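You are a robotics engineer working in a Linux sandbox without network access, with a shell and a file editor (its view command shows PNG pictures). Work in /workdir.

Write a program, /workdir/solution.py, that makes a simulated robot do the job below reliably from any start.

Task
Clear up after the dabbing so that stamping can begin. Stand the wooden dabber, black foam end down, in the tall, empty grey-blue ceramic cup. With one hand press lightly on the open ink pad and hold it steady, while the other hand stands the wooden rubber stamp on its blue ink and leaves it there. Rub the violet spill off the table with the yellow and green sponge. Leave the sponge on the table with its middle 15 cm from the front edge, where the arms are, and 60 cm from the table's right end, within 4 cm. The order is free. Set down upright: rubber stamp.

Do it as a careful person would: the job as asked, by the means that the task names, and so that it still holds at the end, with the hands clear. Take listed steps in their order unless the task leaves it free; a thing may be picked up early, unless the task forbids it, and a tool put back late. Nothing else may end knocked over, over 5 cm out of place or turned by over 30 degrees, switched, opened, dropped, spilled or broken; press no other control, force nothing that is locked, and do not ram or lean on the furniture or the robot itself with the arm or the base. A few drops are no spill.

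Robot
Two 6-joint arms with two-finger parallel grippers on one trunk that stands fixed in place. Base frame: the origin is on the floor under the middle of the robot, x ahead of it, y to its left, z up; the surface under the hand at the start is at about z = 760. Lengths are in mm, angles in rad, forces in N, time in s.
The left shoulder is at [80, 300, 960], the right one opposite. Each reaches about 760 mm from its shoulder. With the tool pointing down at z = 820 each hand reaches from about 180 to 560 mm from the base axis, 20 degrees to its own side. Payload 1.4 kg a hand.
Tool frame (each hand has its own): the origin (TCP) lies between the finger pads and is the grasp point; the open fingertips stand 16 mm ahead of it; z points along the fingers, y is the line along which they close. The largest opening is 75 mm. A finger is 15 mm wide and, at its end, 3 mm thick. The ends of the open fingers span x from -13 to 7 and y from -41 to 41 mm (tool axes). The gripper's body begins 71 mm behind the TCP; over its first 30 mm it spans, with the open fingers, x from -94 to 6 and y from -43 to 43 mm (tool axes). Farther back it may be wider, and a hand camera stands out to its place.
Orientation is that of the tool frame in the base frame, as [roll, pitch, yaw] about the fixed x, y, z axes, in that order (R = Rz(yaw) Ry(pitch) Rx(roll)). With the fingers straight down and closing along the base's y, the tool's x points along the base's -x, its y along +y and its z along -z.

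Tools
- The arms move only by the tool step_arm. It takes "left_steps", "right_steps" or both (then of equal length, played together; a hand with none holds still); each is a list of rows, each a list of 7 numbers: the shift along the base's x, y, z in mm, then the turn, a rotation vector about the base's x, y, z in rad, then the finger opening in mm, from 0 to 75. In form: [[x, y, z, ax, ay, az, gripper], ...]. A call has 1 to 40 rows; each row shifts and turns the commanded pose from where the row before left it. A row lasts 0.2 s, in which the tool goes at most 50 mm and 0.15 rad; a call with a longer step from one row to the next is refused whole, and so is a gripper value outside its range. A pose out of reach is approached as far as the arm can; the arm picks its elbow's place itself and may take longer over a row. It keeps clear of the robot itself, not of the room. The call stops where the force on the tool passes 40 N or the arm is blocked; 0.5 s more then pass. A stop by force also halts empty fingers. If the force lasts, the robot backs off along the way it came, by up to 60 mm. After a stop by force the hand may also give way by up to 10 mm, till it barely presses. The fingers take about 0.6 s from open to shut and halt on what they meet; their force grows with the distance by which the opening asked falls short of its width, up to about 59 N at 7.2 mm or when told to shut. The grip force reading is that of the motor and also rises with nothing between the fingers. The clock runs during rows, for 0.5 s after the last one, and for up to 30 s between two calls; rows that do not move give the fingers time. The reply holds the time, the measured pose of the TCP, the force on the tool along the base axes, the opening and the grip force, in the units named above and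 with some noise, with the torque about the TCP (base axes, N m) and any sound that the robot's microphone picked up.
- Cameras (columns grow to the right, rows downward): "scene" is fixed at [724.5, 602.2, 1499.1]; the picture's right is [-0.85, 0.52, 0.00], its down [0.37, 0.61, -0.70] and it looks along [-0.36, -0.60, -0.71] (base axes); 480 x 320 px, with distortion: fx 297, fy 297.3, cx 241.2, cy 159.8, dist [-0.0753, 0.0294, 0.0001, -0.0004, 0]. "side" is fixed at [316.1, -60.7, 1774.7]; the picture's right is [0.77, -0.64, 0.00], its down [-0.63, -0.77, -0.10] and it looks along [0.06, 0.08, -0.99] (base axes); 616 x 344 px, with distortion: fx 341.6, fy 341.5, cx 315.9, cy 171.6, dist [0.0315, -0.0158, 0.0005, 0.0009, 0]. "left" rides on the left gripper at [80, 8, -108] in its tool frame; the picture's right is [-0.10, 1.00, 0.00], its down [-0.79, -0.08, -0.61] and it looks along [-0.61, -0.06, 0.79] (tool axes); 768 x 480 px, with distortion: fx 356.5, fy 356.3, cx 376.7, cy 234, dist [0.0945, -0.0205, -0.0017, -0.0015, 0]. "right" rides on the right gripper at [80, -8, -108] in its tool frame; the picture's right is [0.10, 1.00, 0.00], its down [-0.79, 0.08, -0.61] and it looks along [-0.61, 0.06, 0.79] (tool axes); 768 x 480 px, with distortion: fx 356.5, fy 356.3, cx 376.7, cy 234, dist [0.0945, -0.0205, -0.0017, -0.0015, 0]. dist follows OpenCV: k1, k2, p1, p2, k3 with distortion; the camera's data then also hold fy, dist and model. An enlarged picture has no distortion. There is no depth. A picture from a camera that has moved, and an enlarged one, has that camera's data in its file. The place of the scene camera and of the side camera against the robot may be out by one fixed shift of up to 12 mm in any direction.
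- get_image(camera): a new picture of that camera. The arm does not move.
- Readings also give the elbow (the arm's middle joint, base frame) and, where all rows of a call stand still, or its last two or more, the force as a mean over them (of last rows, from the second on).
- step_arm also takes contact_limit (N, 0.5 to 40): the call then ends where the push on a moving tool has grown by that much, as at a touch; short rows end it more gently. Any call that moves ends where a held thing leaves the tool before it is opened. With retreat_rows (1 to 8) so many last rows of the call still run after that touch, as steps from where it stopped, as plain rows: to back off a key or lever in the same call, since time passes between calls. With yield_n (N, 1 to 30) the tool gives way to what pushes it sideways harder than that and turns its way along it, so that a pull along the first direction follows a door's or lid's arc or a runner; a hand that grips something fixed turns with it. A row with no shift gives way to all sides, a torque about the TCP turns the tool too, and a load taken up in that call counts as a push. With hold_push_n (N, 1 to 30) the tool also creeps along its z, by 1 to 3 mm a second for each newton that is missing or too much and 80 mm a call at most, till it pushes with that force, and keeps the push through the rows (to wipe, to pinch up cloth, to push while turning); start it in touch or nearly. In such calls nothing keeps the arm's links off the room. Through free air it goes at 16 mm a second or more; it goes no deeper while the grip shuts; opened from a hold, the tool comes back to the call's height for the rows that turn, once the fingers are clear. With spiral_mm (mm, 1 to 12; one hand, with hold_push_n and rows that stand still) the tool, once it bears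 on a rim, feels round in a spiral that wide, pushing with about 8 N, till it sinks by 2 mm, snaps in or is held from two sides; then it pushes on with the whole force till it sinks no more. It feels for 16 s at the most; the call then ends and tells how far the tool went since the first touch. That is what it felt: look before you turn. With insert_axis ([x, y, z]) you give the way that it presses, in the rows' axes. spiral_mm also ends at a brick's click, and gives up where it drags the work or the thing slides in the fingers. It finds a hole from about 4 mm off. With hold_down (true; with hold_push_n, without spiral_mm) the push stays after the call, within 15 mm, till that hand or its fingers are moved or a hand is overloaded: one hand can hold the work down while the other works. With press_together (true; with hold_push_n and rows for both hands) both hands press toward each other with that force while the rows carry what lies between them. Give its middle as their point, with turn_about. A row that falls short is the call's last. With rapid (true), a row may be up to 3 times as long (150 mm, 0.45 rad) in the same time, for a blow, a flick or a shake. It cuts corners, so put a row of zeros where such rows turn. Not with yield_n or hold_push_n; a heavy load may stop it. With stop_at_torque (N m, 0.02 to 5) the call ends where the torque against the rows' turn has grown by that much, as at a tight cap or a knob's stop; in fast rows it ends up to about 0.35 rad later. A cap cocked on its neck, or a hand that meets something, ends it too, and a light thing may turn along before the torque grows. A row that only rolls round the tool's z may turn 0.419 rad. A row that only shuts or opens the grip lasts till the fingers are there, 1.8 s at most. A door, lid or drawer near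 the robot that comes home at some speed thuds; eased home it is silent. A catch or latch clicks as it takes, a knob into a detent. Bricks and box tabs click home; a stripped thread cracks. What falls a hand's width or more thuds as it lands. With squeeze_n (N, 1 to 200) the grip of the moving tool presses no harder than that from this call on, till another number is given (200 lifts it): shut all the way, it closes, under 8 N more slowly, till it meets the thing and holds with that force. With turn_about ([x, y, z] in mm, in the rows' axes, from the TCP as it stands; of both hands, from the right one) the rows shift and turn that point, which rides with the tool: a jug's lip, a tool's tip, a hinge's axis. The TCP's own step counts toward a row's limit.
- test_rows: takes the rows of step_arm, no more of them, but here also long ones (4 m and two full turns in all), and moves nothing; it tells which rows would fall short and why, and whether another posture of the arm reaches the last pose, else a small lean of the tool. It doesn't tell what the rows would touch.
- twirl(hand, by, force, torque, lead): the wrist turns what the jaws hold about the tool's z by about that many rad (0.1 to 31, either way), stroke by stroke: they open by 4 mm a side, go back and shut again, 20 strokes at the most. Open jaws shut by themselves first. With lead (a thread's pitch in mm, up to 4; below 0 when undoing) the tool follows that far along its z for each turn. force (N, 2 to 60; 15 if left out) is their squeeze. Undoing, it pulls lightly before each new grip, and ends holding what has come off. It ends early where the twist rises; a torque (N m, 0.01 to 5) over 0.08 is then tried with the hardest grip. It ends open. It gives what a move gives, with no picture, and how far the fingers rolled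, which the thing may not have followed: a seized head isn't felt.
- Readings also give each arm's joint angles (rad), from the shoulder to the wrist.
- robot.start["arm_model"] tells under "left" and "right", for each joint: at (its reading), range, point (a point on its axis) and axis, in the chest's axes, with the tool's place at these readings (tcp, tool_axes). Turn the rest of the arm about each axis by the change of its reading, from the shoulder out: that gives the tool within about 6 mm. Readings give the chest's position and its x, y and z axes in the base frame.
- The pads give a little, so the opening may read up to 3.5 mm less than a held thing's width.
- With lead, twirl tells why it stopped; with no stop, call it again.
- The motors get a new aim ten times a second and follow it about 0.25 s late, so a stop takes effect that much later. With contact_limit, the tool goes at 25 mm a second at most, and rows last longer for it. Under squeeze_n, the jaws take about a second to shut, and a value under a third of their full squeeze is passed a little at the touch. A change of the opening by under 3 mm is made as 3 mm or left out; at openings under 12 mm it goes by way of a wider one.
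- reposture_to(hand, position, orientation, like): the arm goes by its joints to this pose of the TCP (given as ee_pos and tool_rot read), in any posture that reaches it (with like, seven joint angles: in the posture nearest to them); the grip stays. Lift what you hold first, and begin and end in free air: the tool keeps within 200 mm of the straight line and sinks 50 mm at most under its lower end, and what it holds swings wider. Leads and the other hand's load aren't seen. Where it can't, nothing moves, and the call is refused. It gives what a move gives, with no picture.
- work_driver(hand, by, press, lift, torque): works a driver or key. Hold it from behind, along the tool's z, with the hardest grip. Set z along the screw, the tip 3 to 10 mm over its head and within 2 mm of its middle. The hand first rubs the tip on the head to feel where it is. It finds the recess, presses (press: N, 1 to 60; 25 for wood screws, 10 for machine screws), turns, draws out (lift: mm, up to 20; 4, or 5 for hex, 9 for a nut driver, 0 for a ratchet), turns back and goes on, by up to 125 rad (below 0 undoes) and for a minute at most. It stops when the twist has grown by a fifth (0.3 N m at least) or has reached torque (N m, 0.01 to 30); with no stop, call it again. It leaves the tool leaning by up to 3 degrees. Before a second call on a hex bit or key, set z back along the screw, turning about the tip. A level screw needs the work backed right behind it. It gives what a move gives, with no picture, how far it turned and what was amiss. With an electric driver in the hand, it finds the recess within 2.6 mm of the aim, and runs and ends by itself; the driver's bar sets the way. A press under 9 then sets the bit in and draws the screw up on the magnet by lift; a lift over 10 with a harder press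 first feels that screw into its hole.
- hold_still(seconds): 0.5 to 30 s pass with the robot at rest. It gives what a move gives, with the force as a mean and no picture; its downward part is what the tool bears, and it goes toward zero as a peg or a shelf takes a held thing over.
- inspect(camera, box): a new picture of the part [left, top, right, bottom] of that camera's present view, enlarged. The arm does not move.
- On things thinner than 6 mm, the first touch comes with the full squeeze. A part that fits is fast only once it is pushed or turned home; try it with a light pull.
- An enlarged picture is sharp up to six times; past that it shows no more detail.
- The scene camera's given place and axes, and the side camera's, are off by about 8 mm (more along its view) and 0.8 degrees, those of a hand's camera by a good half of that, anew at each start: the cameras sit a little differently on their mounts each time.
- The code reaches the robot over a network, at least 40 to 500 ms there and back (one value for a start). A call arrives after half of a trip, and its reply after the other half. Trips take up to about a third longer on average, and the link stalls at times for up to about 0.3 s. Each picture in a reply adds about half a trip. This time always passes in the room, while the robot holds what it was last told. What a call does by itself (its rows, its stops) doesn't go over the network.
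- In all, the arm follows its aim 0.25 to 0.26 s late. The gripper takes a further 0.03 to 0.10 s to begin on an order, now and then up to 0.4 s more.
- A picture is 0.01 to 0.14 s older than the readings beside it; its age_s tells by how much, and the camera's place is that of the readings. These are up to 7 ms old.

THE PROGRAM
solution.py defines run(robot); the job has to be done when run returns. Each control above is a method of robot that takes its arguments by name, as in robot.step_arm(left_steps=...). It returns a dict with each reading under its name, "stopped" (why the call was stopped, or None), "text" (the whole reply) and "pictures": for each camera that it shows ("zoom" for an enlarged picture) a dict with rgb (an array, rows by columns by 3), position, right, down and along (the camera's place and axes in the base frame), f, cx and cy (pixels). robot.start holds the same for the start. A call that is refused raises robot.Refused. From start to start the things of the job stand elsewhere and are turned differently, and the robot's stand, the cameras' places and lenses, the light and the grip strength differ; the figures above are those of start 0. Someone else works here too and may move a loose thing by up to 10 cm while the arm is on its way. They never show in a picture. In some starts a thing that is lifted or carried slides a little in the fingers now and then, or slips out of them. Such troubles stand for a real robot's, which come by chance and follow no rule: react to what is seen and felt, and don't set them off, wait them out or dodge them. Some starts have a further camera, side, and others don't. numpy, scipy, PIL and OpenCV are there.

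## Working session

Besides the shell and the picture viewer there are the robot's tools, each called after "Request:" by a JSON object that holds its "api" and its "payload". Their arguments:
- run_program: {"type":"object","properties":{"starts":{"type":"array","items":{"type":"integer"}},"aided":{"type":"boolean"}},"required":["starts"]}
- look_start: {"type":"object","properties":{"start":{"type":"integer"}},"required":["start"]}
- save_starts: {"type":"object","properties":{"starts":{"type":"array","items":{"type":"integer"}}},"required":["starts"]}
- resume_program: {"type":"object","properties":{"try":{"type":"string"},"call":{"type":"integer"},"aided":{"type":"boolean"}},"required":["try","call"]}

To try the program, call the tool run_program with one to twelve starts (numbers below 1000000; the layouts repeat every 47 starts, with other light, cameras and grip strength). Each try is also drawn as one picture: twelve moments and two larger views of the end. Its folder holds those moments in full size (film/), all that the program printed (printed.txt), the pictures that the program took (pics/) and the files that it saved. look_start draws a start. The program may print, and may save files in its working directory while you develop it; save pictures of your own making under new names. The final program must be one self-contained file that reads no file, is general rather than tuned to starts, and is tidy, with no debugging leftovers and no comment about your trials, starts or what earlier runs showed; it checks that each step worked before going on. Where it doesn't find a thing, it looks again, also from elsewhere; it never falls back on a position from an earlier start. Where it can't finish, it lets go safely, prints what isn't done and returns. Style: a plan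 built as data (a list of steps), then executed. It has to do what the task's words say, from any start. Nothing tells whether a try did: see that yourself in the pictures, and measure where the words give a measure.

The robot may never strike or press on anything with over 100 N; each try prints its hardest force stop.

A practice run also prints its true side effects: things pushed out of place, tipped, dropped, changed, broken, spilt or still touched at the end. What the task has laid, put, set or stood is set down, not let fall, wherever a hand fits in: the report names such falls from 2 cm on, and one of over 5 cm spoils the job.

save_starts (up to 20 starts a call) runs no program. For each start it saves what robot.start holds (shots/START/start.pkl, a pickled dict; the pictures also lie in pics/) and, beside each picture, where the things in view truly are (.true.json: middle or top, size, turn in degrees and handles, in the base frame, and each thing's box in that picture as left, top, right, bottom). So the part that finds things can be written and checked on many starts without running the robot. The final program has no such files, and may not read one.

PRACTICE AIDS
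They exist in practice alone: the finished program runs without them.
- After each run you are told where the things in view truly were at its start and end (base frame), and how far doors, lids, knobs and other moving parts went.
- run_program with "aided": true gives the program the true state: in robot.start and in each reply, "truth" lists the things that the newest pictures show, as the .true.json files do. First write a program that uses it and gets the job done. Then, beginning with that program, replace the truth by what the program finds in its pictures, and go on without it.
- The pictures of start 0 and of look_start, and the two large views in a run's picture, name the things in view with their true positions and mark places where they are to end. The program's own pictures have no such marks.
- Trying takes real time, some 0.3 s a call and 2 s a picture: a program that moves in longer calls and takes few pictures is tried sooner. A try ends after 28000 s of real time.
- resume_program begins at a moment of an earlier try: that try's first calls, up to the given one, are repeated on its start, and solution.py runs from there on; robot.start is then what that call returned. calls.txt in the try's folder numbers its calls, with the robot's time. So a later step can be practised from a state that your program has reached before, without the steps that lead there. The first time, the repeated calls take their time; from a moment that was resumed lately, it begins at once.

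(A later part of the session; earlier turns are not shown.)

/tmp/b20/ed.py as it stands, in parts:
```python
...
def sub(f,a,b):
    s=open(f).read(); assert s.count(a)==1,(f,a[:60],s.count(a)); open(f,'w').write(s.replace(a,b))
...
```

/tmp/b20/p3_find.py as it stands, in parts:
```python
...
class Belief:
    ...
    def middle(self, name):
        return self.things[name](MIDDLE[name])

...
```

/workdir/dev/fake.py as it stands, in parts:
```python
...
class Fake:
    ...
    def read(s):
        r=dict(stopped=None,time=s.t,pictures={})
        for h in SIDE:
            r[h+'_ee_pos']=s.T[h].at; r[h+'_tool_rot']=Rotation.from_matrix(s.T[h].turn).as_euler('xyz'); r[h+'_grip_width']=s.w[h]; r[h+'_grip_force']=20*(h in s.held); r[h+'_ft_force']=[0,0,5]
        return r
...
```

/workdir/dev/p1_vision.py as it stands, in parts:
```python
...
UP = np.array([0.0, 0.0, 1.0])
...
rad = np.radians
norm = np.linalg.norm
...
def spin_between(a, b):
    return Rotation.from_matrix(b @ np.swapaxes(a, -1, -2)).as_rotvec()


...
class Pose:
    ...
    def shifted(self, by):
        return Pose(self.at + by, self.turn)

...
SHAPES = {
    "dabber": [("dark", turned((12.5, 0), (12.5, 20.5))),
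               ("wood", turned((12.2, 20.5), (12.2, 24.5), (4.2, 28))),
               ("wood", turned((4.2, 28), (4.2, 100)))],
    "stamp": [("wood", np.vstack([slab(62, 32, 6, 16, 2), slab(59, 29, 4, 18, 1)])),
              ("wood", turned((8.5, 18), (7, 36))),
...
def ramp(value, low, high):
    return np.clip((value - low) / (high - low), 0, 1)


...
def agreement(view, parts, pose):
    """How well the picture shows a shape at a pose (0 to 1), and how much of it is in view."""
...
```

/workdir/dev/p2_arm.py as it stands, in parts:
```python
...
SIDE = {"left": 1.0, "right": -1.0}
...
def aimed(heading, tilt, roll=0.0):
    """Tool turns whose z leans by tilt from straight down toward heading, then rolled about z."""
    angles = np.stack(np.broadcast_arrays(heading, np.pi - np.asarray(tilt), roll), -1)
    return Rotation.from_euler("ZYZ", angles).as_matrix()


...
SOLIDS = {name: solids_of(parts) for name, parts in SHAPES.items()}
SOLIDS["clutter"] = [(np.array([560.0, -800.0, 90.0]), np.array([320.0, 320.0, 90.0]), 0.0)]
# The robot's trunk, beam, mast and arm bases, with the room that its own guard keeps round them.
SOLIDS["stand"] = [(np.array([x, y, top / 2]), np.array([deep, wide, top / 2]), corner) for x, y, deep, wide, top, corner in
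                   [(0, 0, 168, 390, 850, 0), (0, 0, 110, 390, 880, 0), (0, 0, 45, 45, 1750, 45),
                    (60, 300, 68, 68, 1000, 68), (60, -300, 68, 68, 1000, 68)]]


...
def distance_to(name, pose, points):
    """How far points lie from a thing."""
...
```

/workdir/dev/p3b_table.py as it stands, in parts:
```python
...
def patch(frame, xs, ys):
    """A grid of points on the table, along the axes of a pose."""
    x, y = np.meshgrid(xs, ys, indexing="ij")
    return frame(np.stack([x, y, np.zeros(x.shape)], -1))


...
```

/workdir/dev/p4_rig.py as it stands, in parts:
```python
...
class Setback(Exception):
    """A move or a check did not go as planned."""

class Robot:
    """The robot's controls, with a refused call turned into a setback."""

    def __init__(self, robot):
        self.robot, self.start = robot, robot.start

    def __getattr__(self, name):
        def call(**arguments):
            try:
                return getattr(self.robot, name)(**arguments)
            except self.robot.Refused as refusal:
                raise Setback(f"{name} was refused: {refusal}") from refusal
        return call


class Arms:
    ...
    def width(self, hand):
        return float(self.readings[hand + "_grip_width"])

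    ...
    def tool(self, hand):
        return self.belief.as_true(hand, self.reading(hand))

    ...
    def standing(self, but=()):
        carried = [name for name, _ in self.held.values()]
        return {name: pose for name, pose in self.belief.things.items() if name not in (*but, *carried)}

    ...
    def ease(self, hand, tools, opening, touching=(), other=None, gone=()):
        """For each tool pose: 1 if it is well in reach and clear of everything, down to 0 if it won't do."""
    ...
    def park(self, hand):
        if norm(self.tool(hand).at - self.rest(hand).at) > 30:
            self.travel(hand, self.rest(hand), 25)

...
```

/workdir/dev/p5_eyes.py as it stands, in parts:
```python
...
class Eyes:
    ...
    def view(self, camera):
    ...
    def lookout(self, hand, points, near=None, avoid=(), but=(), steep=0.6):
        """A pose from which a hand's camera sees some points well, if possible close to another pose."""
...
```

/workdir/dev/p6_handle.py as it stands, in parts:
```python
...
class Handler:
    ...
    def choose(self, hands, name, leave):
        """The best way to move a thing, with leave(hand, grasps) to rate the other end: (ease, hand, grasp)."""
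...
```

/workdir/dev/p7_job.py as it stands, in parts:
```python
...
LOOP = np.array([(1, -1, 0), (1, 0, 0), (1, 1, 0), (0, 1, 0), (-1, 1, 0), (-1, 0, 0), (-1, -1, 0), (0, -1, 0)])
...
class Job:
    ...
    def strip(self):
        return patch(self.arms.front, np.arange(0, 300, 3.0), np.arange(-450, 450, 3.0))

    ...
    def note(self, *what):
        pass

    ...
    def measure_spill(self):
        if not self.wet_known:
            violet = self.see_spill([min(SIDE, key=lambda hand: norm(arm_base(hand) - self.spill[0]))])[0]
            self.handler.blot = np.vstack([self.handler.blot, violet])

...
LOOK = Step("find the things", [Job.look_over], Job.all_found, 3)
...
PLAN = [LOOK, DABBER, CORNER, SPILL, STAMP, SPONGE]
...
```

```bash
cd /workdir/dev; cat p7_job.py
```

```text
from p6_handle import *


# ---------------------------------------------------------------- the job

FROM_FRONT, FROM_RIGHT = 150.0, 600.0
PRESS, RUB = 3.0, 1.0
SPONGE_GAP = 10.0
# Where a fingertip may press the pad, and how much each place is disliked: in the lid, else at the case's corners.
PRESS_POINTS = ([([x, y, 2.0], 0.002 * abs(x) + 0.003 * abs(y - 38)) for x in (-32, 0, 32) for y in (25, 38, 50)]
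                + [([x, y, 16.0], 0.45) for x in (-46, 46) for y in (-63, -9)])
# Strokes across the blot, then a loop round it, and a wider one for what the wet strokes have pushed out.
LOOP = np.array([(1, -1, 0), (1, 0, 0), (1, 1, 0), (0, 1, 0), (-1, 1, 0), (-1, 0, 0), (-1, -1, 0), (0, -1, 0)])
RUB_PATTERN = np.vstack([np.outer([0, 0.4, -0.4, 0.7, -0.7], [0, 1, 0]), 0.7 * LOOP, 1.15 * LOOP, 1.15 * LOOP[:2], [0, 0, 0]])
CUP_MOUTH = turned((27, CUP_RIM))


class Job:
    """The steps of the job, and the check of each."""

    def __init__(self, robot):
        self.belief = Belief()
        self.arms = Arms(robot, self.belief)
        self.eyes = Eyes(robot, self.belief, self.arms)
        self.handler = Handler(self.belief, self.arms, self.eyes)
        self.corner = self.presser = None
        self.spill = np.zeros((0, 3))
        self.stamped = self.rubbed = self.wet_known = False

    def park(self):
        """Takes the free hands out of the way; one that is hemmed in goes last."""
        hands = sorted(set(SIDE) - set(self.arms.held), key=lambda hand: -self.arms.tool(hand).at[2])
        for hand in hands:
            with suppress(Setback):
                self.arms.park(hand)
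        for hand in hands:
            self.arms.park(hand)

    # Looking over the table

    def look_over(self):
        for hand in SIDE:
            self.arms.rise(hand, max(960 - self.arms.tool(hand).at[2], 10))
        self.park()
        missing = self.eyes.survey(list(SHAPES))
        views = [self.eyes.look(hand)[0] for hand in SIDE] + [self.eyes.view(camera) for camera in self.eyes.fixed]
        length, front = find_edge(views, on_table(WORK_AREA), np.arange(-400, 100, 5.0), np.arange(-600, 600, 12.0),
                                  rad(np.arange(-60, 61, 1.0)))
        if missing or length < 150:
            raise Setback(f"not found: {missing or 'the front edge'}")
        self.arms.front = front
        for seen, view in enumerate(chain(views, self.eyes.scan()), 1):
            self.spill = self.handler.blot = max(self.spill, find_spill(view, self.strip()), key=len)
            if seen >= len(views) and len(self.spill) > 100:
                break
        self.park()

    def strip(self):
        return patch(self.arms.front, np.arange(0, 300, 3.0), np.arange(-450, 450, 3.0))

    def all_found(self):
        return len(self.spill) > 0

    # The dabber

    def stand_dabber(self):
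        into_cup = Target(lambda: all_round(self.belief.things["cup"].at + CUP_FLOOR * UP, 10), "cup", 115)
        self.handler.bring("dabber", into_cup, list(SIDE))

    def wood_in_cup(self, view):
        """The area of wood that a view shows in the cup's mouth."""
        cup, inside = self.belief.things["cup"], np.zeros(view.open.shape, np.uint8)
        cv2.fillConvexPoly(inside, cv2.convexHull(view.project(cup(CUP_MOUTH)).astype(np.int32)), 1)
        return (view.colour("wood") * inside * view.open).sum() / view.scale(cup.at + CUP_RIM * UP) ** 2

    def dabber_in_cup(self):
        belief, hand = self.belief, self.handler.last_hand
        if "dabber" not in belief.lost and norm((belief.middle("dabber") - belief.middle("cup"))[:2]) > 40:
            return False
        belief.lost.add("dabber")
        mouth = belief.things["cup"](CUP_MOUTH[::4])
        self.arms.travel(hand, self.eyes.lookout(hand, mouth, self.arms.tool(hand), but=["cup", "dabber"]))
        area = self.wood_in_cup(self.eyes.look(hand, "cup")[0])
        self.note("wood in cup", area)
        if area > 25:
            del belief.things["dabber"]
        else:
            belief.lose("dabber", belief.things["dabber"])
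        return area > 25

    def note(self, *what):
        pass

    # The stamp

    def onto_ink(self, other=None):
        return Target(lambda: self.belief.things["pad"] * all_round(INK, 180), "pad", other=other)

    def pressings(self, hand):
        """Poses in which a hand's shut fingers can press the pad, how easily, and how much each is disliked."""
        heading, tilt, roll = rad(np.meshgrid(range(-60, 61, 10), range(0, 73, 6), (-85, -60, 0, 60, 85))).reshape(3, -1)
        pad, tools, dislike = self.belief.things["pad"], [], []
        for point, cost in PRESS_POINTS:
            turns = aimed(bearing(pad(point) - arm_base(hand)) + heading, tilt, roll)
            lowest = FINGERTIP[np.argmin(turns[:, 2] @ FINGERTIP.T, axis=1)]
            tools.append(Pose(pad(point) - (turns @ lowest[..., None])[..., 0], turns))
            dislike.append(cost + 0.1 * np.abs(tilt - rad(30)) + 0.03 * np.abs(roll))
        tools, dislike, stamp = Pose.row(tools), np.concatenate(dislike), pad(INK + shape_points("stamp", 120))
        stamp = stamp, np.full(len(stamp), -15.0)
        ease = np.minimum(*(self.arms.ease(hand, tools.shifted(up * UP), 0, ["pad"], stamp, ["stamp"]) for up in (-3, 30)))
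        best = np.argsort(np.where(ease > 0, dislike - ease, 9))[:min(np.count_nonzero(ease), 2000)]
        best = best[::1 + len(best) // 500]
        return tools[best], ease[best], dislike[best]

    def stampings(self, hand):
        """Good poses for a hand to leave the stamp on the ink in, each with its worth; best without a change of grasp."""
        if hand in self.arms.held:
            grasps, take, dislike = Pose.row([self.arms.held[hand][1].inverse()]), 1.0, 0.0
        else:
            grasps, take, dislike = self.handler.takings(hand, "stamp")
        target = self.onto_ink(self.arms.balls(OTHER[hand], Pose.row([self.arms.rest(OTHER[hand])])))
        leave = self.handler.leaving("stamp", target)(hand, grasps)
        worth = np.where(leave > 0, np.maximum(np.minimum(take, leave) + (take > 0.2), leave + 0.4) - dislike - 1, -9).ravel()
        order = np.argsort(-worth)[:np.count_nonzero(worth > max(worth.max() - 0.6, -2))]
        return [(worth[k], pairs(target.poses(), grasps)[k]) for k in order[::1 + len(order) // 24]]

    def plan_press(self, hand):
        """The best way for a hand to press the pad while the other one stamps: (score, pose)."""
        presses, alone, dislike = self.pressings(hand)
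        choice = (-9.0, None)
        for worth, tool in self.stampings(OTHER[hand]) if len(presses) else ():
            stamper = self.arms.balls(OTHER[hand], Pose.row([tool, tool.shifted(45 * UP), backed_off(tool)]), 60)
            ease = np.minimum(alone, self.arms.ease(hand, presses, 0, ["pad"], stamper, ["stamp"]))
            score = np.where(ease > 0, 2 * np.minimum(ease, 0.4) + 0.6 * ease - dislike + worth, -9)
            if score.max() > choice[0]:
                choice = (score.max(), presses[np.argmax(score)])
                self.eased = ease[np.argmax(score)]
        self.note("press", hand, choice[0], choice[1] is not None and self.eased, choice[1] is not None and self.belief.things["pad"].inverse()(choice[1].at))
        return choice

    def pressing_arm(self, press):
        if press is None:
            raise Setback("the pad cannot be held while the stamp is stood on it")
        return self.arms.balls(self.presser, Pose.row([press]), 0)

    def take_stamp(self):
        """Takes the stamp with the hand and the grasp that leave the other hand room to press the pad."""
        self.stamped = False
        self.park()
        self.eyes.find("stamp")
        self.park()
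        plans = {hand: self.plan_press(hand) for hand in SIDE}
        self.presser = max(plans, key=lambda hand: plans[hand][0])
        target = self.onto_ink(self.pressing_arm(plans[self.presser][1]))
        self.eyes.look(self.handler.pick("stamp", self.handler.leaving("stamp", target), [OTHER[self.presser]]))

    def hold_pad(self):
        arms, things, hand = self.arms, self.belief.things, self.presser
        arms.opening[hand] = 0.0
        for _ in range(4):
            press = self.plan_press(hand)[1]
            arms.give_way(OTHER[hand], self.pressing_arm(press))
            on_pad = things["pad"].inverse() * press
            self.eyes.locate(hand, "pad", press.shifted(40 * UP))
            if norm((things["pad"] * on_pad).at - press.at) < 15:
                arms.travel(hand, (things["pad"] * on_pad).shifted(30 * UP), 4.0)
                if self.eyes.unmoved(hand, "pad"):
                    arms.bear_on(hand, things["pad"] * on_pad, PRESS, 30, hold_down=True)
                    self.belief.put("pad", things["pad"], 5)
                    self.note("pressed", arms.tool(hand).at - (things["pad"] * on_pad).at)
                    return self.check_hold()
        raise Setback("the pad does not stay where it was seen")

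    def check_hold(self):
        """Objects unless the pressing fingers are on the pad, at its height, and push."""
        tool, push = self.arms.tool(self.presser), self.arms.readings[self.presser + "_ft_force"][2]
        x, y, _ = self.belief.things["pad"].inverse()(min(tool(FINGERTIP), key=lambda tip: tip[2]))
        self.note("hold", x, y, tip_height(tool), self.arms.readings[self.presser + "_ft_force"])
        at_height = 6 < tip_height(tool) < 28 if y < 0 else tip_height(tool) < 14
        if abs(x) > 60 or abs(y) > 76 or not at_height or push < 2:
            raise Setback("the pad is not held")

    def stand_stamp(self):
        self.handler.set_down(OTHER[self.presser], self.onto_ink(), self.check_hold)
        self.stamped = True

    def release_pad(self):
        self.arms.park(OTHER[self.presser])
        self.arms.lift_off(self.presser)

    def stamp_on_ink(self):
        if not self.stamped:
            return False
        self.park()
        self.eyes.locate(OTHER[self.presser], "stamp")
        self.eyes.unmoved(OTHER[self.presser], "pad")
        stamp = self.belief.things["pad"].inverse() * self.belief.things["stamp"]
        foot = stamp(slab(58, 28, 0, 0, 2)) - INK
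        self.note("stamp", stamp.at - INK, np.degrees(stamp.yaw))
        return stamp.turn[2, 2] > 0.95 and (np.abs(foot[:, :2]) < [49, 30]).all()

    # The table's corner

    def find_end(self, view, near, span, depth):
        """Looks for the table's right end near a place along the front edge: (length seen, place, variance)."""
        front = self.arms.front
        length, end = find_edge([view], front * Pose([0, near, 0], spin(UP * np.pi / 2)), np.arange(-span, span, 3.0),
                                np.arange(-depth, -10, 6.0), rad(np.arange(-6, 7, 1.0)))
        point = end([0, -70, 0])
        self.note("end", view.camera, length, point, np.sqrt(self.belief.variance(view, point, front.turn[:, 1])))
        return length, front.inverse()(point)[1], self.belief.variance(view, point, front.turn[:, 1])

    def follow_edge(self, near, looks):
        """Takes the right hand's camera along the front edge till it has seen the end twice."""
        tried, ends = [], []
        self.arms.opening["right"] = 75.0
        while len(tried) < looks and len(ends) < 2:
            points = patch(self.arms.front, [30, 90], [near - 20, near + 20]).reshape(-1, 3)
            tried.append(self.eyes.lookout("right", points, avoid=tried[len(tried) - len(ends):], steep=0.9))
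            self.arms.travel("right", tried[-1])
            length, place, variance = self.find_end(self.eyes.look("right")[0], near, 350, 200)
            if length > 35 and abs(place - near) < 60:
                ends.append((length, place, variance))
            else:
                near, ends = place if length > 35 else near - 150, []
        return ends

    def measure_corner(self):
        """Measures the front edge anew, and the right end with the best fixed camera and with a hand's."""
        arms = self.arms
        self.park()
        views = [self.eyes.view(camera) for camera in self.eyes.fixed]
        length, front = find_edge(views, arms.front, np.arange(-60, 60, 2.0), np.arange(-800, 600, 10.0),
                                  rad(np.arange(-4, 4, 0.2)))
        arms.front = front if length > 300 else arms.front
        self.note("front", length, arms.front.at, np.degrees(arms.front.yaw))
        guess = arms.front.inverse()(arm_base("right"))[1] - 520
        best = max(self.find_end(view, guess, 220, 450) for view in views)
        if best[0] > 140:
            self.corner = arms.front * Pose([0, best[1], 0])
            ends = [best] + [end for end in self.follow_edge(best[1], 2) if abs(end[1] - best[1]) < 70]
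        else:
            ends = self.follow_edge(guess, 7)
        if ends:
            _, places, variances = np.transpose(ends)
            self.corner = arms.front * Pose([0, np.average(places, weights=1 / variances), 0])
        self.note("corner", self.corner is not None and (self.corner.at, self.sponge_goal()))

    def corner_known(self):
        return self.corner is not None

    # The spill

    def see_spill(self, hands):
        """Looks round the spill's place with the fixed cameras and some hands; gives its violet and its dark points."""
        self.park()
        middle = on_table(self.spill.mean(0))
        area = patch(middle, np.arange(-120, 121, 2.0), np.arange(-120, 121, 2.0))
        inside = cdist(area.reshape(-1, 3), self.spill[::4]).min(1).reshape(area.shape[:2]) < 70
        inside &= self.arms.front.inverse()(area)[..., 0] > 20
        found = []

        def examine(view):
            for name, pose in self.arms.standing().items():
                hide(view, SHAPES[name], pose, int(8 * view.scale(pose.at)) + 1)
            found.append(find_stains(view, area))
            self.note("stains", view.camera, [int(4 * marks.sum()) for marks in found[-1]])
            self.picture(view, area, found[-1])

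        for camera in self.eyes.fixed:
            examine(self.eyes.zoom(self.eyes.view(camera), middle.at))
        for hand in hands:
            self.arms.opening[hand] = 75.0
            with suppress(Setback):
                self.arms.travel(hand, self.eyes.lookout(hand, patch(middle, [-60, 0, 60], [-60, 0, 60]).reshape(-1, 3)))
                examine(self.eyes.look(hand)[0])
            self.arms.park(hand)
        violet, dark, seen = np.sum(found, 0)
        for name, pose in self.arms.standing().items():
            dark *= distance_to(name, pose, area + 5 * UP) > 15
        return area[(violet > 0) & inside], area[(dark >= np.maximum(0.6 * seen, 2)) & inside]

    def picture(self, *what):
        pass

    def measure_spill(self):
        if not self.wet_known:
            violet = self.see_spill([min(SIDE, key=lambda hand: norm(arm_base(hand) - self.spill[0]))])[0]
            self.handler.blot = np.vstack([self.handler.blot, violet])

    def kept_off(self, places, turn):
        """Places for the sponge, each shifted as far as it takes to keep off the other things."""
        rim = patch(Pose(6 * UP, turn), np.linspace(-47, 47, 9), np.linspace(-32, 32, 7)).reshape(-1, 3)
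        probes = np.array([[0, 0, 0], [4, 0, 0], [0, 4, 0], [-4, 0, 0], [0, -4, 0]])[:, None, None]
        for name, pose in self.arms.standing(["sponge"]).items():
            for _ in range(12):
                gaps = distance_to(name, pose, places[:, None] + rim + probes)
                lack = (SPONGE_GAP - gaps[0].min(1)).clip(0, 10)
                if lack.max() < 0.5:
                    break
                crowding = np.exp(-gaps / 6).sum(2)
                away = -(crowding[1:, :, None] * probes[1:, 0]).sum(0)
                places = places + away * (lack / (norm(away, axis=1) + 1e-12))[:, None]
        return places

    def rubbing(self, yaw):
        """The sponge's poses from the middle of the blot outward and round its rim, and round what is in the way."""
        frame = on_table(self.handler.blot.mean(0), yaw)
        local = frame.inverse()(self.handler.blot)
        low, high = local.min(0), local.max(0)
        corners = frame((low + high) / 2 + RUB_PATTERN * np.maximum((high - low) / 2 - [20, 5, 0], [15, 25, 0]))
        corners = self.kept_off(corners, frame.turn)
        straight = np.vstack([corners[:1], *np.linspace(corners[:-1], corners[1:], 4, axis=1)[:, 1:]])
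        places = self.kept_off(straight, frame.turn)
        return Pose(places[(np.arange(len(places)) % 3 == 0) | (norm(places - straight, axis=1) > 3)], frame.turn)

    def rubbings(self, hand, grasps):
        """Ways to rub the blot, and a table of how well each goes with each grasp."""
        ways = [self.rubbing(rad(yaw)) for yaw in range(0, 360, 15)]
        table = []
        for way in ways:
            stops = way[np.argmax(way.at @ level(rad(np.arange(0, 360, 45))).T, axis=0)] * self.handler.face("sponge")
            ease = self.arms.ease(hand, pairs(stops, grasps), 45, list(SHAPES)).reshape(len(stops), -1).min(0)
            inside = (np.abs(way.inverse()(self.handler.blot[::5])[..., :2]) < [40, 26]).all(-1).any(0)
            table.append(ease * ramp(inside.mean(), 0.6, 1.0))
        return ways, np.array(table)

    def rub_spill(self):
        arms = self.arms
        hand = self.handler.pick("sponge", lambda hand, grasps: self.rubbings(hand, grasps)[1], list(SIDE))
        self.eyes.look(hand)
        grasp = arms.held[hand][1].inverse()
        ways, table = self.rubbings(hand, Pose.row([grasp]))
        self.note("rub", table.ravel())
        if table.max() <= 0:
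            raise Setback("the spill is out of reach")
        way = ways[np.argmax(table[:, 0])] * self.handler.face("sponge") * grasp
        arms.travel(hand, way[0].shifted(40 * UP), 6.0)
        arms.bear_on(hand, way[0], RUB, 35)
        self.rubbed = True
        arms.drag(hand, way.at, RUB)
        arms.lift_off(hand)

    def spill_gone(self):
        if not self.rubbed:
            return False
        violet, dark = self.see_spill(SIDE)
        self.wet_known = len(violet) > 2 or len(dark) > 14
        self.note("left", len(violet), len(dark))
        if self.wet_known:
            self.handler.blot = np.vstack([violet, dark])
        return not self.wet_known

    # The sponge

    def sponge_goal(self):
        return self.corner([FROM_FRONT, FROM_RIGHT, 0])

    def sponge_off(self):
        """Whether the sponge has yet to be set down at its place."""
        return ("sponge" not in self.arms.standing(self.arms.dropped)
                or norm((self.belief.middle("sponge") - self.sponge_goal())[:2]) > 15)

    def leave_sponge(self):
        if self.corner is None:
            raise Setback("the sponge's place is not known")
        if self.sponge_off():
            place = Target(lambda: all_round(self.sponge_goal(), 15) * self.handler.face("sponge"))
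            self.handler.bring("sponge", place, list(SIDE))

    def sponge_in_place(self):
        if self.corner is None or self.sponge_off():
            return False
        self.eyes.locate("right", "sponge")
        self.note("sponge", self.belief.middle("sponge") - self.sponge_goal(), self.sponge_goal())
        return not self.sponge_off()

    # When a step goes wrong

    def recover(self):
        """Lifts the hands, stands what they hold on the table and looks at everything anew."""
        arms = self.arms
        for hand in sorted(SIDE, key=lambda hand: -arms.tool(hand).at[2]):
            with suppress(Setback):
                if hand in arms.pressing:
                    arms.lift_off(hand)
                elif arms.tool(hand).at[2] < TABLE_Z + 130:
                    arms.rise(hand, 50)
        for action in (self.park, self.look_again, self.empty_hands, self.park):
            with suppress(Setback):
                action()

    def look_again(self):
        self.eyes.survey(list(self.arms.standing()), scan=False)

    def empty_hands(self):
        for hand in list(self.arms.held):
            self.handler.put_aside(hand)

    def let_go(self):
        """Lowers whatever is still held onto what lies below it, and takes the hands away."""
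        for hand in list(self.arms.held):
            with suppress(Setback):
                for _ in range(3):
                    self.arms.touch_down(hand, 1.5, 25)
                self.handler.release(hand, self.arms.tool(hand))
        with suppress(Setback):
            self.park()


# ---------------------------------------------------------------- the plan

Step = namedtuple("Step", "title actions check tries")

LOOK = Step("find the things", [Job.look_over], Job.all_found, 3)
DABBER = Step("stand the dabber in the cup", [Job.stand_dabber], Job.dabber_in_cup, 5)
STAMP = Step("stand the stamp on the held pad", [Job.take_stamp, Job.hold_pad, Job.stand_stamp, Job.release_pad],
             Job.stamp_on_ink, 5)
CORNER = Step("measure the table's right front corner", [Job.measure_corner], Job.corner_known, 2)
SPILL = Step("rub the spill off", [Job.measure_spill, Job.rub_spill, Job.leave_sponge], Job.spill_gone, 5)
SPONGE = Step("leave the sponge at its place", [Job.leave_sponge], Job.sponge_in_place, 4)
PLAN = [LOOK, DABBER, CORNER, SPILL, STAMP, SPONGE]


def went_well(job, title, actions):
    """Runs some actions or a check; after a setback, brings the arms to a safe state."""
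    try:
        return [action(job) for action in actions][-1]
    except Setback as setback:
        print(f"{title}: {setback}")
        job.note("SETBACK", setback)
        job.recover()
        return False


def carry_out(job, step):
    """Works at a step till its check is passed; one that is already done is only checked."""
    job.note("STEP", step.title)
    for _ in range(step.tries):
        if went_well(job, step.title, [step.check]):
            return True
        job.note("TRY")
        went_well(job, step.title, step.actions)
    return went_well(job, step.title, [step.check])


def run(robot):
    job = Job(Robot(robot))
    done = {step.title: False for step in PLAN}
    for step in PLAN:
        done[step.title] = carry_out(job, step)
        if not done[LOOK.title]:
            break
    job.let_go()
    for title in done:
        if not done[title]:
            print("not done:", title)
```

```bash
cd /workdir/dev; cat devsol.py devlog.py; cat ed.py; cat sm.py; ls
```

```text
import sys; sys.path.insert(0,'/workdir/dev')
import p7_job, traceback
from p7_job import *
import devlog
def run(robot):
    robot=devlog.Spy(robot,globals()); devlog.attach(globals(),robot)
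    Job.note=lambda s,*a: (setattr(robot,'job',s),robot.say('NOTE',*a))
    if 'plan' in robot.cfg: p7_job.PLAN[:]=[getattr(p7_job,n) for n in robot.cfg['plan']]
    try: p7_job.run(robot)
    except Exception as e:
        robot.say(traceback.format_exc()); print('CRASH',repr(e)[:150],traceback.extract_tb(e.__traceback__)[-1][:3])
# development only: logs what the program sees and does against the truth
import sys,time; sys.path.insert(0,'/workdir/dev')
import numpy as np, cv2
from dv import NAMES, truepose, draw
np.set_printoptions(linewidth=200,suppress=True,precision=1)
class Spy:
    def __init__(s,robot,G):
        s.robot=robot; s.start=robot.start; s.Refused=robot.Refused; s.truth={}; s.f=open('log.txt','w'); s.n=0; s.G=G; s.t=0; s.note(robot.start); s.k=0; s.stains=[]
        s.cfg=eval(open('/workdir/dev/cfg.txt').read()); s.drops=list(s.cfg.get('drop',[])); s.rng=np.random.default_rng(int(abs(s.start['left_ee_pos'][0]*1e3+s.start['right_ee_pos'][1]*77))+s.cfg.get('seed',0))
        if s.cfg.get('noside'): s.start=dict(s.start,pictures={c:p for c,p in s.start['pictures'].items() if c!='side'})
    def say(s,*a): print('%6.1f #%d'%(s.t,s.n),*a,file=s.f,flush=True)
    def held(s): return [NAMES[n] for n,_ in s.job.arms.held.values()] if 'job' in s.__dict__ else []
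    def note(s,r):
        s.t=r.get('time',s.t)
        for t in r.get('truth') or []:
            if 'centre' in t:
                o=s.truth.get(t['name']); s.truth[t['name']]=t
                if o and t['name'] in NAMES.values() and np.abs(np.array(o['centre'])-t['centre']).max()>1.5 and (t['name'] in('ink pad','brush pot') or t['name'] not in s.held()): s.say('NOTE moved',t['name'],np.array(t['centre'])-o['centre'],'to',np.array(t['centre']),'tilt',t.get('tilt'))
    def trouble(s,k):
        if 'job' not in s.__dict__: return
        for h,(n,g) in s.job.arms.held.items():
            rows=k.get(h+'_steps')
            if n in s.drops and rows and len(rows)>=4 and len(k)==1 and s.job.arms.tool(h).at[2]>800+10*(n!='sponge') and s.rng.random()<.5:
                i=s.rng.integers(1,len(rows)); w=min(s.job.arms.width(h)+(8 if n!='sponge' else 45),75)
                rows[i:]=[r[:6]+[w] for r in rows[i:i+3]]+[[0]*6+[w]]*max(0,i+4-len(rows))+rows[i+3:]+[[0]*6+[rows[0][6]]]*3
                del rows[40:]; s.drops.remove(n); s.say('NOTE SETBACK (forced drop of the %s)'%n)
    def __getattr__(s,name):
        f=getattr(s.robot,name)
        def call(**k):
            if name=='step_arm': s.trouble(k)
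            r=f(**k); s.n+=1; s.note(r)
            if name in('step_arm','hold_still'):
                for h in('left','right'):
                    if h+'_steps' in k or name=='hold_still':
                        R=np.array(k.get(h+'_steps',[[0]*7]))
                        s.say(' ',h[0],len(R),R[:,:3].sum(0),'->',np.array(r[h+'_ee_pos']),'F',np.array(r[h+'_ft_force']),'w',r[h+'_grip_width'],r[h+'_grip_force'],{a:b for a,b in k.items() if 'steps' not in a} or '',r['stopped'] or '', r['text'][-300:] if 'sound' in r['text'].lower() or 'hear' in r['text'].lower() else '')
            return r
        return call
def attach(G,spy):
    Eyes,Belief=G['Eyes'],G['Belief']; SH=G['SHAPES']
    sight=Belief.sight
    def sight2(s,view,name):
        r=sight(s,view,name); o=''
        t=spy.truth.get(NAMES[name])
        if t: o='err %s tilt %s'%((s.middle(name)-t['centre']),t.get('tilt'))
        spy.say('    sight',view.camera,name,'OK' if r else 'NO',np.round(s.last[1:4],2).tolist(),s.last[4][:3],o); return r
    Belief.sight=sight2
    look=Eyes.look; recs=[]
    def picture(job,view,area,found):
        im=view.sample(view.rgb,view.project(area)); im[~found[2]]//=2; m=im.copy(); m[found[1]]=(255,160,0); m[found[0]]=(255,0,255)
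        spy.stains=spy.stains+[cv2.resize(np.vstack([im,m])[:,:,::-1],None,fx=1.4,fy=1.4,interpolation=cv2.INTER_NEAREST)]; cv2.imwrite('stains.png',np.hstack(spy.stains))
    G['Job'].picture=picture
    def look2(s,hand,name=None):
        s.last_load=None; v,r=look(s,hand,name); im=v.rgb.copy(); im[v.open<.5]//=2
        for n,p in s.arms.standing().items():
            if (s.belief.middle(n)-v.eye.at)@v.eye.turn[:,2]>60: draw(v,SH[n],p,im)
        o=''
        if s.last_load and hand in s.arms.held:
            n,g=s.arms.held[hand]; draw(v,SH[n],s.last_load[1],im,(0,255,0)); p=s.arms.tool(hand)*g; t=spy.truth.get(NAMES[n])
            o='load %.2f at %s axis %s'%(s.last_load[0],g.at,g.turn[:,2]*100)+(' err %s'%(p(G['MIDDLE'][n])-t['centre']) if t else '')
        spy.k+=1; cv2.putText(im,'%d %s %s %.2f'%(spy.k,hand,name,r),(5,470),0,1,(255,255,0),2); cv2.imwrite('look%02d.jpg'%spy.k,im[:,:,::-1])
        spy.say('look',spy.k,hand,name,'%.2f'%r,'cam',s.belief.error[hand][:3],np.degrees(s.belief.error[hand][6:]),o); return v,r
    Eyes.look=look2
import os; os.chdir('/workdir/dev')
def sub(f,a,b):
    s=open(f).read(); assert s.count(a)==1,(f,a[:60],s.count(a)); open(f,'w').write(s.replace(a,b))
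def between(f,a,b,new):
    """replace from the start of a up to (not including) b"""
    s=open(f).read(); assert s.count(a)==1,(f,a,s.count(a)); i=s.index(a); j=s.index(b,i+len(a)) if b else len(s); open(f,'w').write(s[:i]+new+s[j:])
# sm.py RUNNO : one short line for each try of a run: unusual notes only
import sys,glob,re,numpy as np
for d in sorted(glob.glob('/workdir/runs/%s_start*'%sys.argv[1]),key=lambda d:int(d.split('start')[1])):
    try: L=open(d+'/log.txt').read().split('\n')
    except Exception: print(d,'no log'); continue
    out=[]; step=''; tries={}
    for l in L:
        m=re.match(r' *([\d.]+) #(\d+) (.*)',l)
        if not m: continue
        t,n,r=m.groups()
        if r.startswith('NOTE STEP'): step=r.split()[2]+r.split()[4][:3]
        elif r.startswith('NOTE TRY'): tries[step]=tries.get(step,0)+1
        elif 'SETBACK' in r: out.append('#%s %s'%(n,r[13:90]))
        elif r.startswith('NOTE moved'):
            v=np.array(re.search(r'\[(.*?)\]',r).group(1).split(),float)
            if np.abs(v).max()>7: out.append('#%s %s'%(n,re.sub(r' +',' ',r[11:]).replace('.','')))
        elif r.startswith('NOTE left') and r!='NOTE left 0 0': out.append('#%s %s'%(n,r[5:]))
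        elif 'stopped' in r and 'squeeze_n' not in r: out.append('#%s stop %s'%(n,r[r.index('stopped'):][:70]))
    print(d.split('/')[-1],'t',t,'calls',n,{k:v for k,v in tries.items() if v>1} or '',' | '.join(out))
__pycache__
bak
body.pkl
cfg.txt
cl.sh
colstat.py
common.py
dbg_drop.py
devlog.py
devsol.py
dv.py
e1.py
e2.py
e3.py
ed.py
err.pkl
fake.py
fk
fk.out
kin.py
lay.pkl
lg.sh
looks.py
mklay.py
old_p1.py
p1_vision.py
p2_arm.py
p3_find.py
p3b_table.py
p4_rig.py
p5_eyes.py
p6_handle.py
p7_job.py
scene0.png
scene1.png
scene2.png
scene3.png
side0.png
sm.py
st.py
st2.py
t1.py
t10.py
t11.py
t12.py
t13.py
t14.py
t15.py
t16.py
t17.py
t2.py
t20.py
t21.py
t22.py
t23.py
t24.py
t25.py
t3.py
t30.py
t31.py
t32.py
t33.py
t34.py
t35.py
t4.py
t5.py
t6.py
t7.py
t8.py
t9.py
t_rub.py
tile.py
tune_st.py
v.png
v2.png
x1.py
```

```bash
cd /workdir/dev; mkdir -p bak/b22 && cp p*.py bak/b22/; echo "dict()" > cfg.txt
cat > e4.py <<'EOF'
from ed import *
sub('p2_arm.py','''SOLIDS["clutter"] = [''','''# The far right of the table, seen from its front edge: other things may stand there, so the arms keep out.
SOLIDS["clutter"] = [''')
sub('p2_arm.py','''SOLIDS["stand"] = [(np.array([x, y, top / 2]), np.array([deep, wide, top / 2]), corner) for x, y, deep, wide, top, corner in
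                   [(0, 0, 168, 390, 850, 0), (0, 0, 110, 390, 880, 0), (0, 0, 45, 45, 1750, 45),
                    (60, 300, 68, 68, 1000, 68), (60, -300, 68, 68, 1000, 68)]]''','''SOLIDS["stand"] = [(np.array([x, y, top / 2]), np.array([deep, wide, top / 2]), corner)
                   for x, y, deep, wide, top, corner in
                   [(0, 0, 168, 390, 850, 0), (0, 0, 110, 390, 880, 0), (0, 0, 45, 45, 1750, 45),
                    (60, 300, 68, 68, 1000, 68), (60, -300, 68, 68, 1000, 68)]]''')
sub('p7_job.py','''    def measure_spill(self):
        if not self.wet_known:''','''    def measure_spill(self):
        if not len(self.spill):
            raise Setback("the spill was not found")
        if not self.wet_known:''')
sub('p7_job.py','''        for hand in sorted(SIDE, key=lambda hand: -arms.tool(hand).at[2]):
            with suppress(Setback):''','''        for hand in sorted(SIDE, key=lambda hand: -arms.tool(hand).at[2]):
            with suppress(*TROUBLES):''')
sub('p7_job.py','''        for action in (self.park, self.look_again, self.empty_hands, self.park):
            with suppress(Setback):''','''        for action in (self.park, self.look_again, self.empty_hands, self.park):
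            with suppress(*TROUBLES):''')
sub('p7_job.py','''        for hand in list(self.arms.held):
            with suppress(Setback):
                for _ in range(3):''','''        for hand in list(self.arms.held):
            with suppress(*TROUBLES):
                for _ in range(3):''')
sub('p7_job.py','''        with suppress(Setback):
            self.park()

''','''        with suppress(*TROUBLES):
            self.park()

''')
sub('p7_job.py','''    except Setback as setback:
        print(f"{title}: {setback}")
        job.note("SETBACK", setback)''','''    except TROUBLES as trouble:
        print(f"{title}: {trouble}")
        job.note("SETBACK", repr(trouble))''')
sub('p7_job.py','''        if not done[LOOK.title]:
            break''','''        if job.arms.front is None:
            break''')
sub('p4_rig.py','''

class Robot:''','''

# A setback, or a fit or a plan that was left with nothing to work on.
TROUBLES = (Setback, ArithmeticError, LookupError, ValueError, cv2.error)


class Robot:''')
EOF
python3 e4.py
cat > build.py <<'EOF'
# builds /workdir/solution.py from the p*.py sources
import re, ast, sys
parts='p1_vision p2_arm p3_find p3b_table p4_rig p5_eyes p6_handle p7_job'.split()
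HEAD='''"""Clears up after the dabbing: dabber into the cup, spill rubbed off, stamp onto the held pad, sponge to its place.

The job is the list PLAN at the end of this file: each step has its actions, a check and a number of tries.
The things are found by fitting their known shapes to the pictures. A Kalman filter weighs all sightings and
also learns how far the cameras and the soft arms are off. Lengths are in mm, in the robot's base frame.
"""

'''
out=[]
for p in parts:
    s=open('/workdir/dev/%s.py'%p).read()
    s=re.sub(r'^from p\w+ import \*\n+','',s)
    s=re.sub(r'    def (note|picture)\(self, \*what\):\n        pass\n\n','',s)
    s='\n'.join(l for l in s.split('\n') if not re.match(r'\s*((self|job)\.(note|picture)\(|self\.(last|last_load|eased) = )',l))
    out.append(s.strip('\n'))
text=HEAD+'\n\n\n'.join(out)+'\n'
tree=ast.parse(text)
dest=sys.argv[1] if len(sys.argv)>1 else '/workdir/solution.py'
open(dest,'w').write(text)
# unused names
names=[n.id for n in ast.walk(tree) if isinstance(n,ast.Name) and isinstance(n.ctx,ast.Load)]+[n.attr for n in ast.walk(tree) if isinstance(n,ast.Attribute) and isinstance(n.ctx,ast.Load)]
for n in ast.walk(tree):
    if isinstance(n,(ast.FunctionDef,ast.ClassDef)) and n.name not in names and not n.name.startswith('__') and n.name!='run': print('unused def',n.name)
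    if isinstance(n,ast.Attribute) and isinstance(n.ctx,ast.Store) and n.attr not in names: print('unused attr',n.attr,n.lineno)
    if isinstance(n,(ast.Import,ast.ImportFrom)):
        for a in n.names:
            if (a.asname or a.name) not in names: print('unused import',a.name)
    if isinstance(n,ast.FunctionDef):
        loads={m.id for m in ast.walk(n) if isinstance(m,ast.Name) and isinstance(m.ctx,ast.Load)}
        for m in ast.walk(n):
            if isinstance(m,ast.Name) and isinstance(m.ctx,ast.Store) and m.id not in loads and m.id!='_': print('unused local',n.name,m.id,m.lineno)
        for a in n.args.args:
            if a.arg not in loads and a.arg!='self': print('unused arg',n.name,a.arg)
for n in tree.body:
    if isinstance(n,ast.Assign):
        for m in ast.walk(n):
            if isinstance(m,ast.Name) and isinstance(m.ctx,ast.Store) and m.id not in names and m.id!='_': print('unused global',m.id)
L=text.split('\n')
print(len(L),'lines; longer than 120:',[(i+1,len(l)) for i,l in enumerate(L) if len(l)>120])
EOF
python3 build.py /tmp/sol_test.py; grep -n "note\|picture(" /tmp/sol_test.py
```

```text
1981 lines; longer than 120: [(317, 121), (750, 122), (760, 124), (1044, 130), (1051, 122), (1196, 122), (1221, 122), (1224, 121), (1238, 121), (1248, 125), (1387, 124), (1395, 123), (1467, 122), (1518, 121), (1558, 126), (1641, 121), (1650, 123), (1656, 122), (1663, 126), (1805, 121)]
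```

```bash
cd /workdir/dev; awk 'length>120{print NR": "$0}' /tmp/sol_test.py
```

```text
317:             numbers = numbers - np.linalg.solve(weighted.T @ weighted + np.eye(6), weighted.T @ (weight * now) + numbers)
750:             clear = ramp(inner, 0.72, 0.88) * ramp(light[4:-2] - light[2:-4], 0.02, 0.09) * ramp(inner - outer, 0.0, 0.07)
760:     """Which points of a 2 mm grid on the table are violet, which are darker than their surroundings, and which are seen."""
1044:         ease = np.mean([self.ease(hand, tools, self.width(hand), other=(other[0], other[1] + more)) for more in (-60, 10, 50)], 0)
1051:         steps = [[0.0] * 6 + [float(width)] for width in np.linspace(self.width(hand), opening, rows + 1)[1:].clip(0, 75)]
1196:             if norm(offset) < 520 and offset @ view.eye.turn[:, 2] > 80 and agreement(view, SHAPES[other], pose)[1] > 0.6:
1221:         turns = [aimed(toward + rad(heading), rad(tilt)) for heading in range(-60, 61, 20) for tilt in range(-10, 61, 12)]
1224:         sights = np.array([away * spin([-rad(side), 0, 0]) @ spin([0, -rad(up), 0]) @ UP for away in (170, 215, 265, 320)
1238:         rays = points[None, :, None] + (eyes[:, None, None] - points[None, :, None]) * np.linspace(0.05, 0.7, 9)[:, None]
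1248:         score = 3 * shown.mean(1) + 1.5 * ease - away / 400 + 1.5 * ramp((eyes[:, 2] - middle[2]) / away, steep - 0.4, steep)
1387:         return lambda hand, grasps: self.ease(hand, name, target.poses(), grasps, target.support, target.rise, target.other)
1395:         room = np.min([distance_to(other, pose, places + 8 * UP) for other, pose in self.arms.standing([name]).items()], 0)
1467:                 ease, hand, grasp = max((ease - 0.2, hand, grasp), self.choose([looked], name, leave), key=lambda x: x[0])
1518:         tool = tools[np.argmin(norm(tools.at - now.at, axis=1) + 100 * norm(spin_between(tools.turn, now.turn), axis=1))]
1558: RUB_PATTERN = np.vstack([np.outer([0, 0.4, -0.4, 0.7, -0.7], [0, 1, 0]), 0.7 * LOOP, 1.15 * LOOP, 1.15 * LOOP[:2], [0, 0, 0]])
1641:         heading, tilt, roll = rad(np.meshgrid(range(-60, 61, 10), range(0, 73, 6), (-85, -60, 0, 60, 85))).reshape(3, -1)
1650:         ease = np.minimum(*(self.arms.ease(hand, tools.shifted(up * UP), 0, ["pad"], stamp, ["stamp"]) for up in (-3, 30)))
1656:         """Good poses for a hand to leave the stamp on the ink in, each with its worth; best without a change of grasp."""
1663:         worth = np.where(leave > 0, np.maximum(np.minimum(take, leave) + (take > 0.2), leave + 0.4) - dislike - 1, -9).ravel()
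1805:                 self.arms.travel(hand, self.eyes.lookout(hand, patch(middle, [-60, 0, 60], [-60, 0, 60]).reshape(-1, 3)))
```

```bash
cd /workdir/dev; cat > e5.py <<'EOF'
from ed import *
sub('p1_vision.py','''            numbers = numbers - np.linalg.solve(weighted.T @ weighted + np.eye(6), weighted.T @ (weight * now) + numbers)''',
'''            numbers -= np.linalg.solve(weighted.T @ weighted + np.eye(6), weighted.T @ (weight * now) + numbers)''')
sub('p3b_table.py','''            clear = ramp(inner, 0.72, 0.88) * ramp(light[4:-2] - light[2:-4], 0.02, 0.09) * ramp(inner - outer, 0.0, 0.07)
            clear *= 0.4 + 0.6 * ramp(outer, 0.4, 0.6)''','''            clear = ramp(inner, 0.72, 0.88) * ramp(light[4:-2] - light[2:-4], 0.02, 0.09)
            clear *= ramp(inner - outer, 0.0, 0.07) * (0.4 + 0.6 * ramp(outer, 0.4, 0.6))''')
sub('p3b_table.py','''which are darker than their surroundings, and which are seen."""''','''which darker than the rest, and which are seen."""''')
sub('p4_rig.py','''        ease = np.mean([self.ease(hand, tools, self.width(hand), other=(other[0], other[1] + more)) for more in (-60, 10, 50)], 0)''',
'''        ease = np.mean([self.ease(hand, tools, self.width(hand), other=(other[0], other[1] + more))
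                        for more in (-60, 10, 50)], 0)''')
sub('p4_rig.py','''        steps = [[0.0] * 6 + [float(width)] for width in np.linspace(self.width(hand), opening, rows + 1)[1:].clip(0, 75)]''',
'''        widths = np.linspace(self.width(hand), opening, rows + 1)[1:].clip(0, 75)
        steps = [[0.0] * 6 + [float(width)] for width in widths]''')
sub('p5_eyes.py','''            if norm(offset) < 520 and offset @ view.eye.turn[:, 2] > 80 and agreement(view, SHAPES[other], pose)[1] > 0.6:''',
'''            ahead = norm(offset) < 520 and offset @ view.eye.turn[:, 2] > 80
            if ahead and agreement(view, SHAPES[other], pose)[1] > 0.6:''')
sub('p5_eyes.py','''        turns = [aimed(toward + rad(heading), rad(tilt)) for heading in range(-60, 61, 20) for tilt in range(-10, 61, 12)]''',
'''        turns = [aimed(toward + rad(heading), rad(tilt))
                 for heading in range(-60, 61, 20) for tilt in range(-10, 61, 12)]''')
sub('p5_eyes.py','''@ UP for away in (170, 215, 265, 320)
                           for side''','''@ UP
                           for away in (170, 215, 265, 320) for side''')
sub('p5_eyes.py','''        rays = points[None, :, None] + (eyes[:, None, None] - points[None, :, None]) * np.linspace(0.05, 0.7, 9)[:, None]''',
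'''        rays = points[:, None] + (eyes[:, None, None] - points[:, None]) * np.linspace(0.05, 0.7, 9)[:, None]''')
sub('p5_eyes.py','''        score = 3 * shown.mean(1) + 1.5 * ease - away / 400 + 1.5 * ramp((eyes[:, 2] - middle[2]) / away, steep - 0.4, steep)''',
'''        from_above = ramp((eyes[:, 2] - middle[2]) / away, steep - 0.4, steep)
        score = 3 * shown.mean(1) + 1.5 * ease + 1.5 * from_above - away / 400''')
sub('p6_handle.py','''        return lambda hand, grasps: self.ease(hand, name, target.poses(), grasps, target.support, target.rise, target.other)''',
'''        return lambda hand, grasps: self.ease(hand, name, target.poses(), grasps,
                                              target.support, target.rise, target.other)''')
sub('p6_handle.py','''        room = np.min([distance_to(other, pose, places + 8 * UP) for other, pose in self.arms.standing([name]).items()], 0)''',
'''        others = self.arms.standing([name])
        room = np.min([distance_to(other, pose, places + 8 * UP) for other, pose in others.items()], 0)''')
sub('p6_handle.py','''                ease, hand, grasp = max((ease - 0.2, hand, grasp), self.choose([looked], name, leave), key=lambda x: x[0])''',
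'''                ease, hand, grasp = max((ease - 0.2, hand, grasp), self.choose([looked], name, leave),
                                        key=lambda choice: choice[0])''')
sub('p6_handle.py','''        tool = tools[np.argmin(norm(tools.at - now.at, axis=1) + 100 * norm(spin_between(tools.turn, now.turn), axis=1))]''',
'''        away = norm(tools.at - now.at, axis=1) + 100 * norm(spin_between(tools.turn, now.turn), axis=1)
        tool = tools[np.argmin(away)]''')
sub('p7_job.py','''[0, 1, 0]), 0.7 * LOOP, 1.15 * LOOP, 1.15 * LOOP[:2], [0, 0, 0]])''','''[0, 1, 0]),
                         0.7 * LOOP, 1.15 * LOOP, 1.15 * LOOP[:2], [0, 0, 0]])''')
sub('p7_job.py','''        heading, tilt, roll = rad(np.meshgrid(range(-60, 61, 10), range(0, 73, 6), (-85, -60, 0, 60, 85))).reshape(3, -1)''',
'''        degrees = np.meshgrid(range(-60, 61, 10), range(0, 73, 6), (-85, -60, 0, 60, 85))
        heading, tilt, roll = rad(degrees).reshape(3, -1)''')
sub('p7_job.py','''        ease = np.minimum(*(self.arms.ease(hand, tools.shifted(up * UP), 0, ["pad"], stamp, ["stamp"]) for up in (-3, 30)))''',
'''        ease = np.minimum(*(self.arms.ease(hand, tools.shifted(up * UP), 0, ["pad"], stamp, ["stamp"])
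                            for up in (-3, 30)))''')
sub('p7_job.py','''"""Good poses for a hand to leave the stamp on the ink in, each with its worth; best without a change of grasp."""''',
'''"""Good poses in which a hand leaves the stamp on the ink, each with its worth; a change of grasp costs."""''')
sub('p7_job.py','''        worth = np.where(leave > 0, np.maximum(np.minimum(take, leave) + (take > 0.2), leave + 0.4) - dislike - 1, -9).ravel()''',
'''        direct = np.minimum(take, leave) + (take > 0.2)
        worth = np.where(leave > 0, np.maximum(direct, leave + 0.4) - dislike - 1, -9).ravel()''')
sub('p7_job.py','''        found = []

        def examine''','''        found, spread = [], patch(middle, [-60, 0, 60], [-60, 0, 60]).reshape(-1, 3)

        def examine''')
sub('p7_job.py','''self.eyes.lookout(hand, patch(middle, [-60, 0, 60], [-60, 0, 60]).reshape(-1, 3)))''','''self.eyes.lookout(hand, spread))''')
EOF
python3 e5.py; python3 build.py /tmp/sol_test.py; cat fk; (./fk 2>&1 | tail -15)
```

```text
1994 lines; longer than 120: []
#!/bin/bash
export OMP_NUM_THREADS=1 OPENBLAS_NUM_THREADS=1; cd /workdir/dev; python3 fake.py "$@" > fk.out 2>&1; if grep -q Traceback fk.out; then sed -n '/^"""$/,/^"""$/p' fk.out | tail -8; tail -4 fk.out; else cut -c1-230 fk.out; fi
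33/0 ++-+ t677 cpu18 l1.5 r1.6 r1.6 l2.0 r1.5 l2.1 l2.0 r1.5 l2.1 the pad is not held; rub the spill off
34/0 ++-+ t747 cpu20 l1.6 r1.9 r2.0 l2.1 r1.8 l2.2 l2.1 r1.8 l2.2 l2.1 r1.8 l2.2 l2.1 r1.8 l2.2 the pad is not held; rub the spill off
35/0 +--+ t766 cpu25 l1.2 r1.8 r1.9 l1.1 r1.9 r2.1 l1.2 r1.9 r2.1 l1.2 r1.9 r2.1 l1.2 r1.9 r2.1 the pad is not held; rub the spill off; stand the stamp on the held pad
36/0 +--+ t753 cpu17 l-9.0 r2.1 r2.1 l-9.0 r2.0 r2.1 l-9.0 r2.0 r2.1 l-9.0 r2.0 r2.1 l-9.0 r2.0 r2.1 the pad is not held; rub the spill off; stand the stamp on the held pad
37/0 +--+ t743 cpu23 l1.4 r2.1 r2.2 l1.4 r2.1 r2.2 l1.4 r2.1 r2.2 l1.4 r2.1 r2.2 l1.4 r2.1 r2.2 the pad is not held; rub the spill off; stand the stamp on the held pad
38/0 +--+ t803 cpu18 l1.2 r2.1 r2.1 l1.3 r2.0 r2.2 l0.9 r1.9 r2.1 l0.9 r1.9 r2.1 l0.9 r1.9 r2.1 the pad is not held; rub the spill off; stand the stamp on the held pad
39/0 ++-+ t624 cpu15 l2.2 r2.0 l2.3 l2.2 r1.9 l2.3 the pad is not held; rub the spill off
40/0 +--+ t792 cpu19 l1.4 r1.5 r1.2 l1.4 r1.4 r1.6 l1.3 r1.5 r1.6 l1.4 r1.5 r1.2 l1.4 r1.2 l2.0 the pad is not held; rub the spill off; stand the stamp on the held pad
41/0 +--+ t743 cpu25 l1.6 r1.7 r1.7 l2.1 r1.6 l2.3 l2.1 r1.6 l2.3 l2.1 r1.6 l2.3 l2.1 r1.6 l2.3 the pad is not held; rub the spill off; stand the stamp on the held pad
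42/0 +--+ t802 cpu14 l-9.0 r1.8 r1.9 l-9.0 r1.8 r1.9 l-9.0 r1.8 r1.9 l-9.0 r1.8 r1.9 l-9.0 r1.8 r1.9 the pad is not held; rub the spill off; stand the stamp on the held pad
43/0 ++-+ t575 cpu10 l1.3 r1.8 r1.9 rub the spill off
44/0 ++-+ t635 cpu9 l-9.0 r1.9 r2.0 l-9.0 r1.9 r2.0 the pad is not held; rub the spill off
45/0 ++-+ t565 cpu12 l-9.0 r2.1 r2.1 rub the spill off
46/0 +--+ t780 cpu18 l1.5 r1.8 r1.5 l1.5 r1.8 r1.9 l2.0 r1.9 l2.2 l2.0 r1.9 l2.2 l2.0 r1.9 l2.2 the pad is not held; rub the spill off; stand the stamp on the held pad
0 of 47
```

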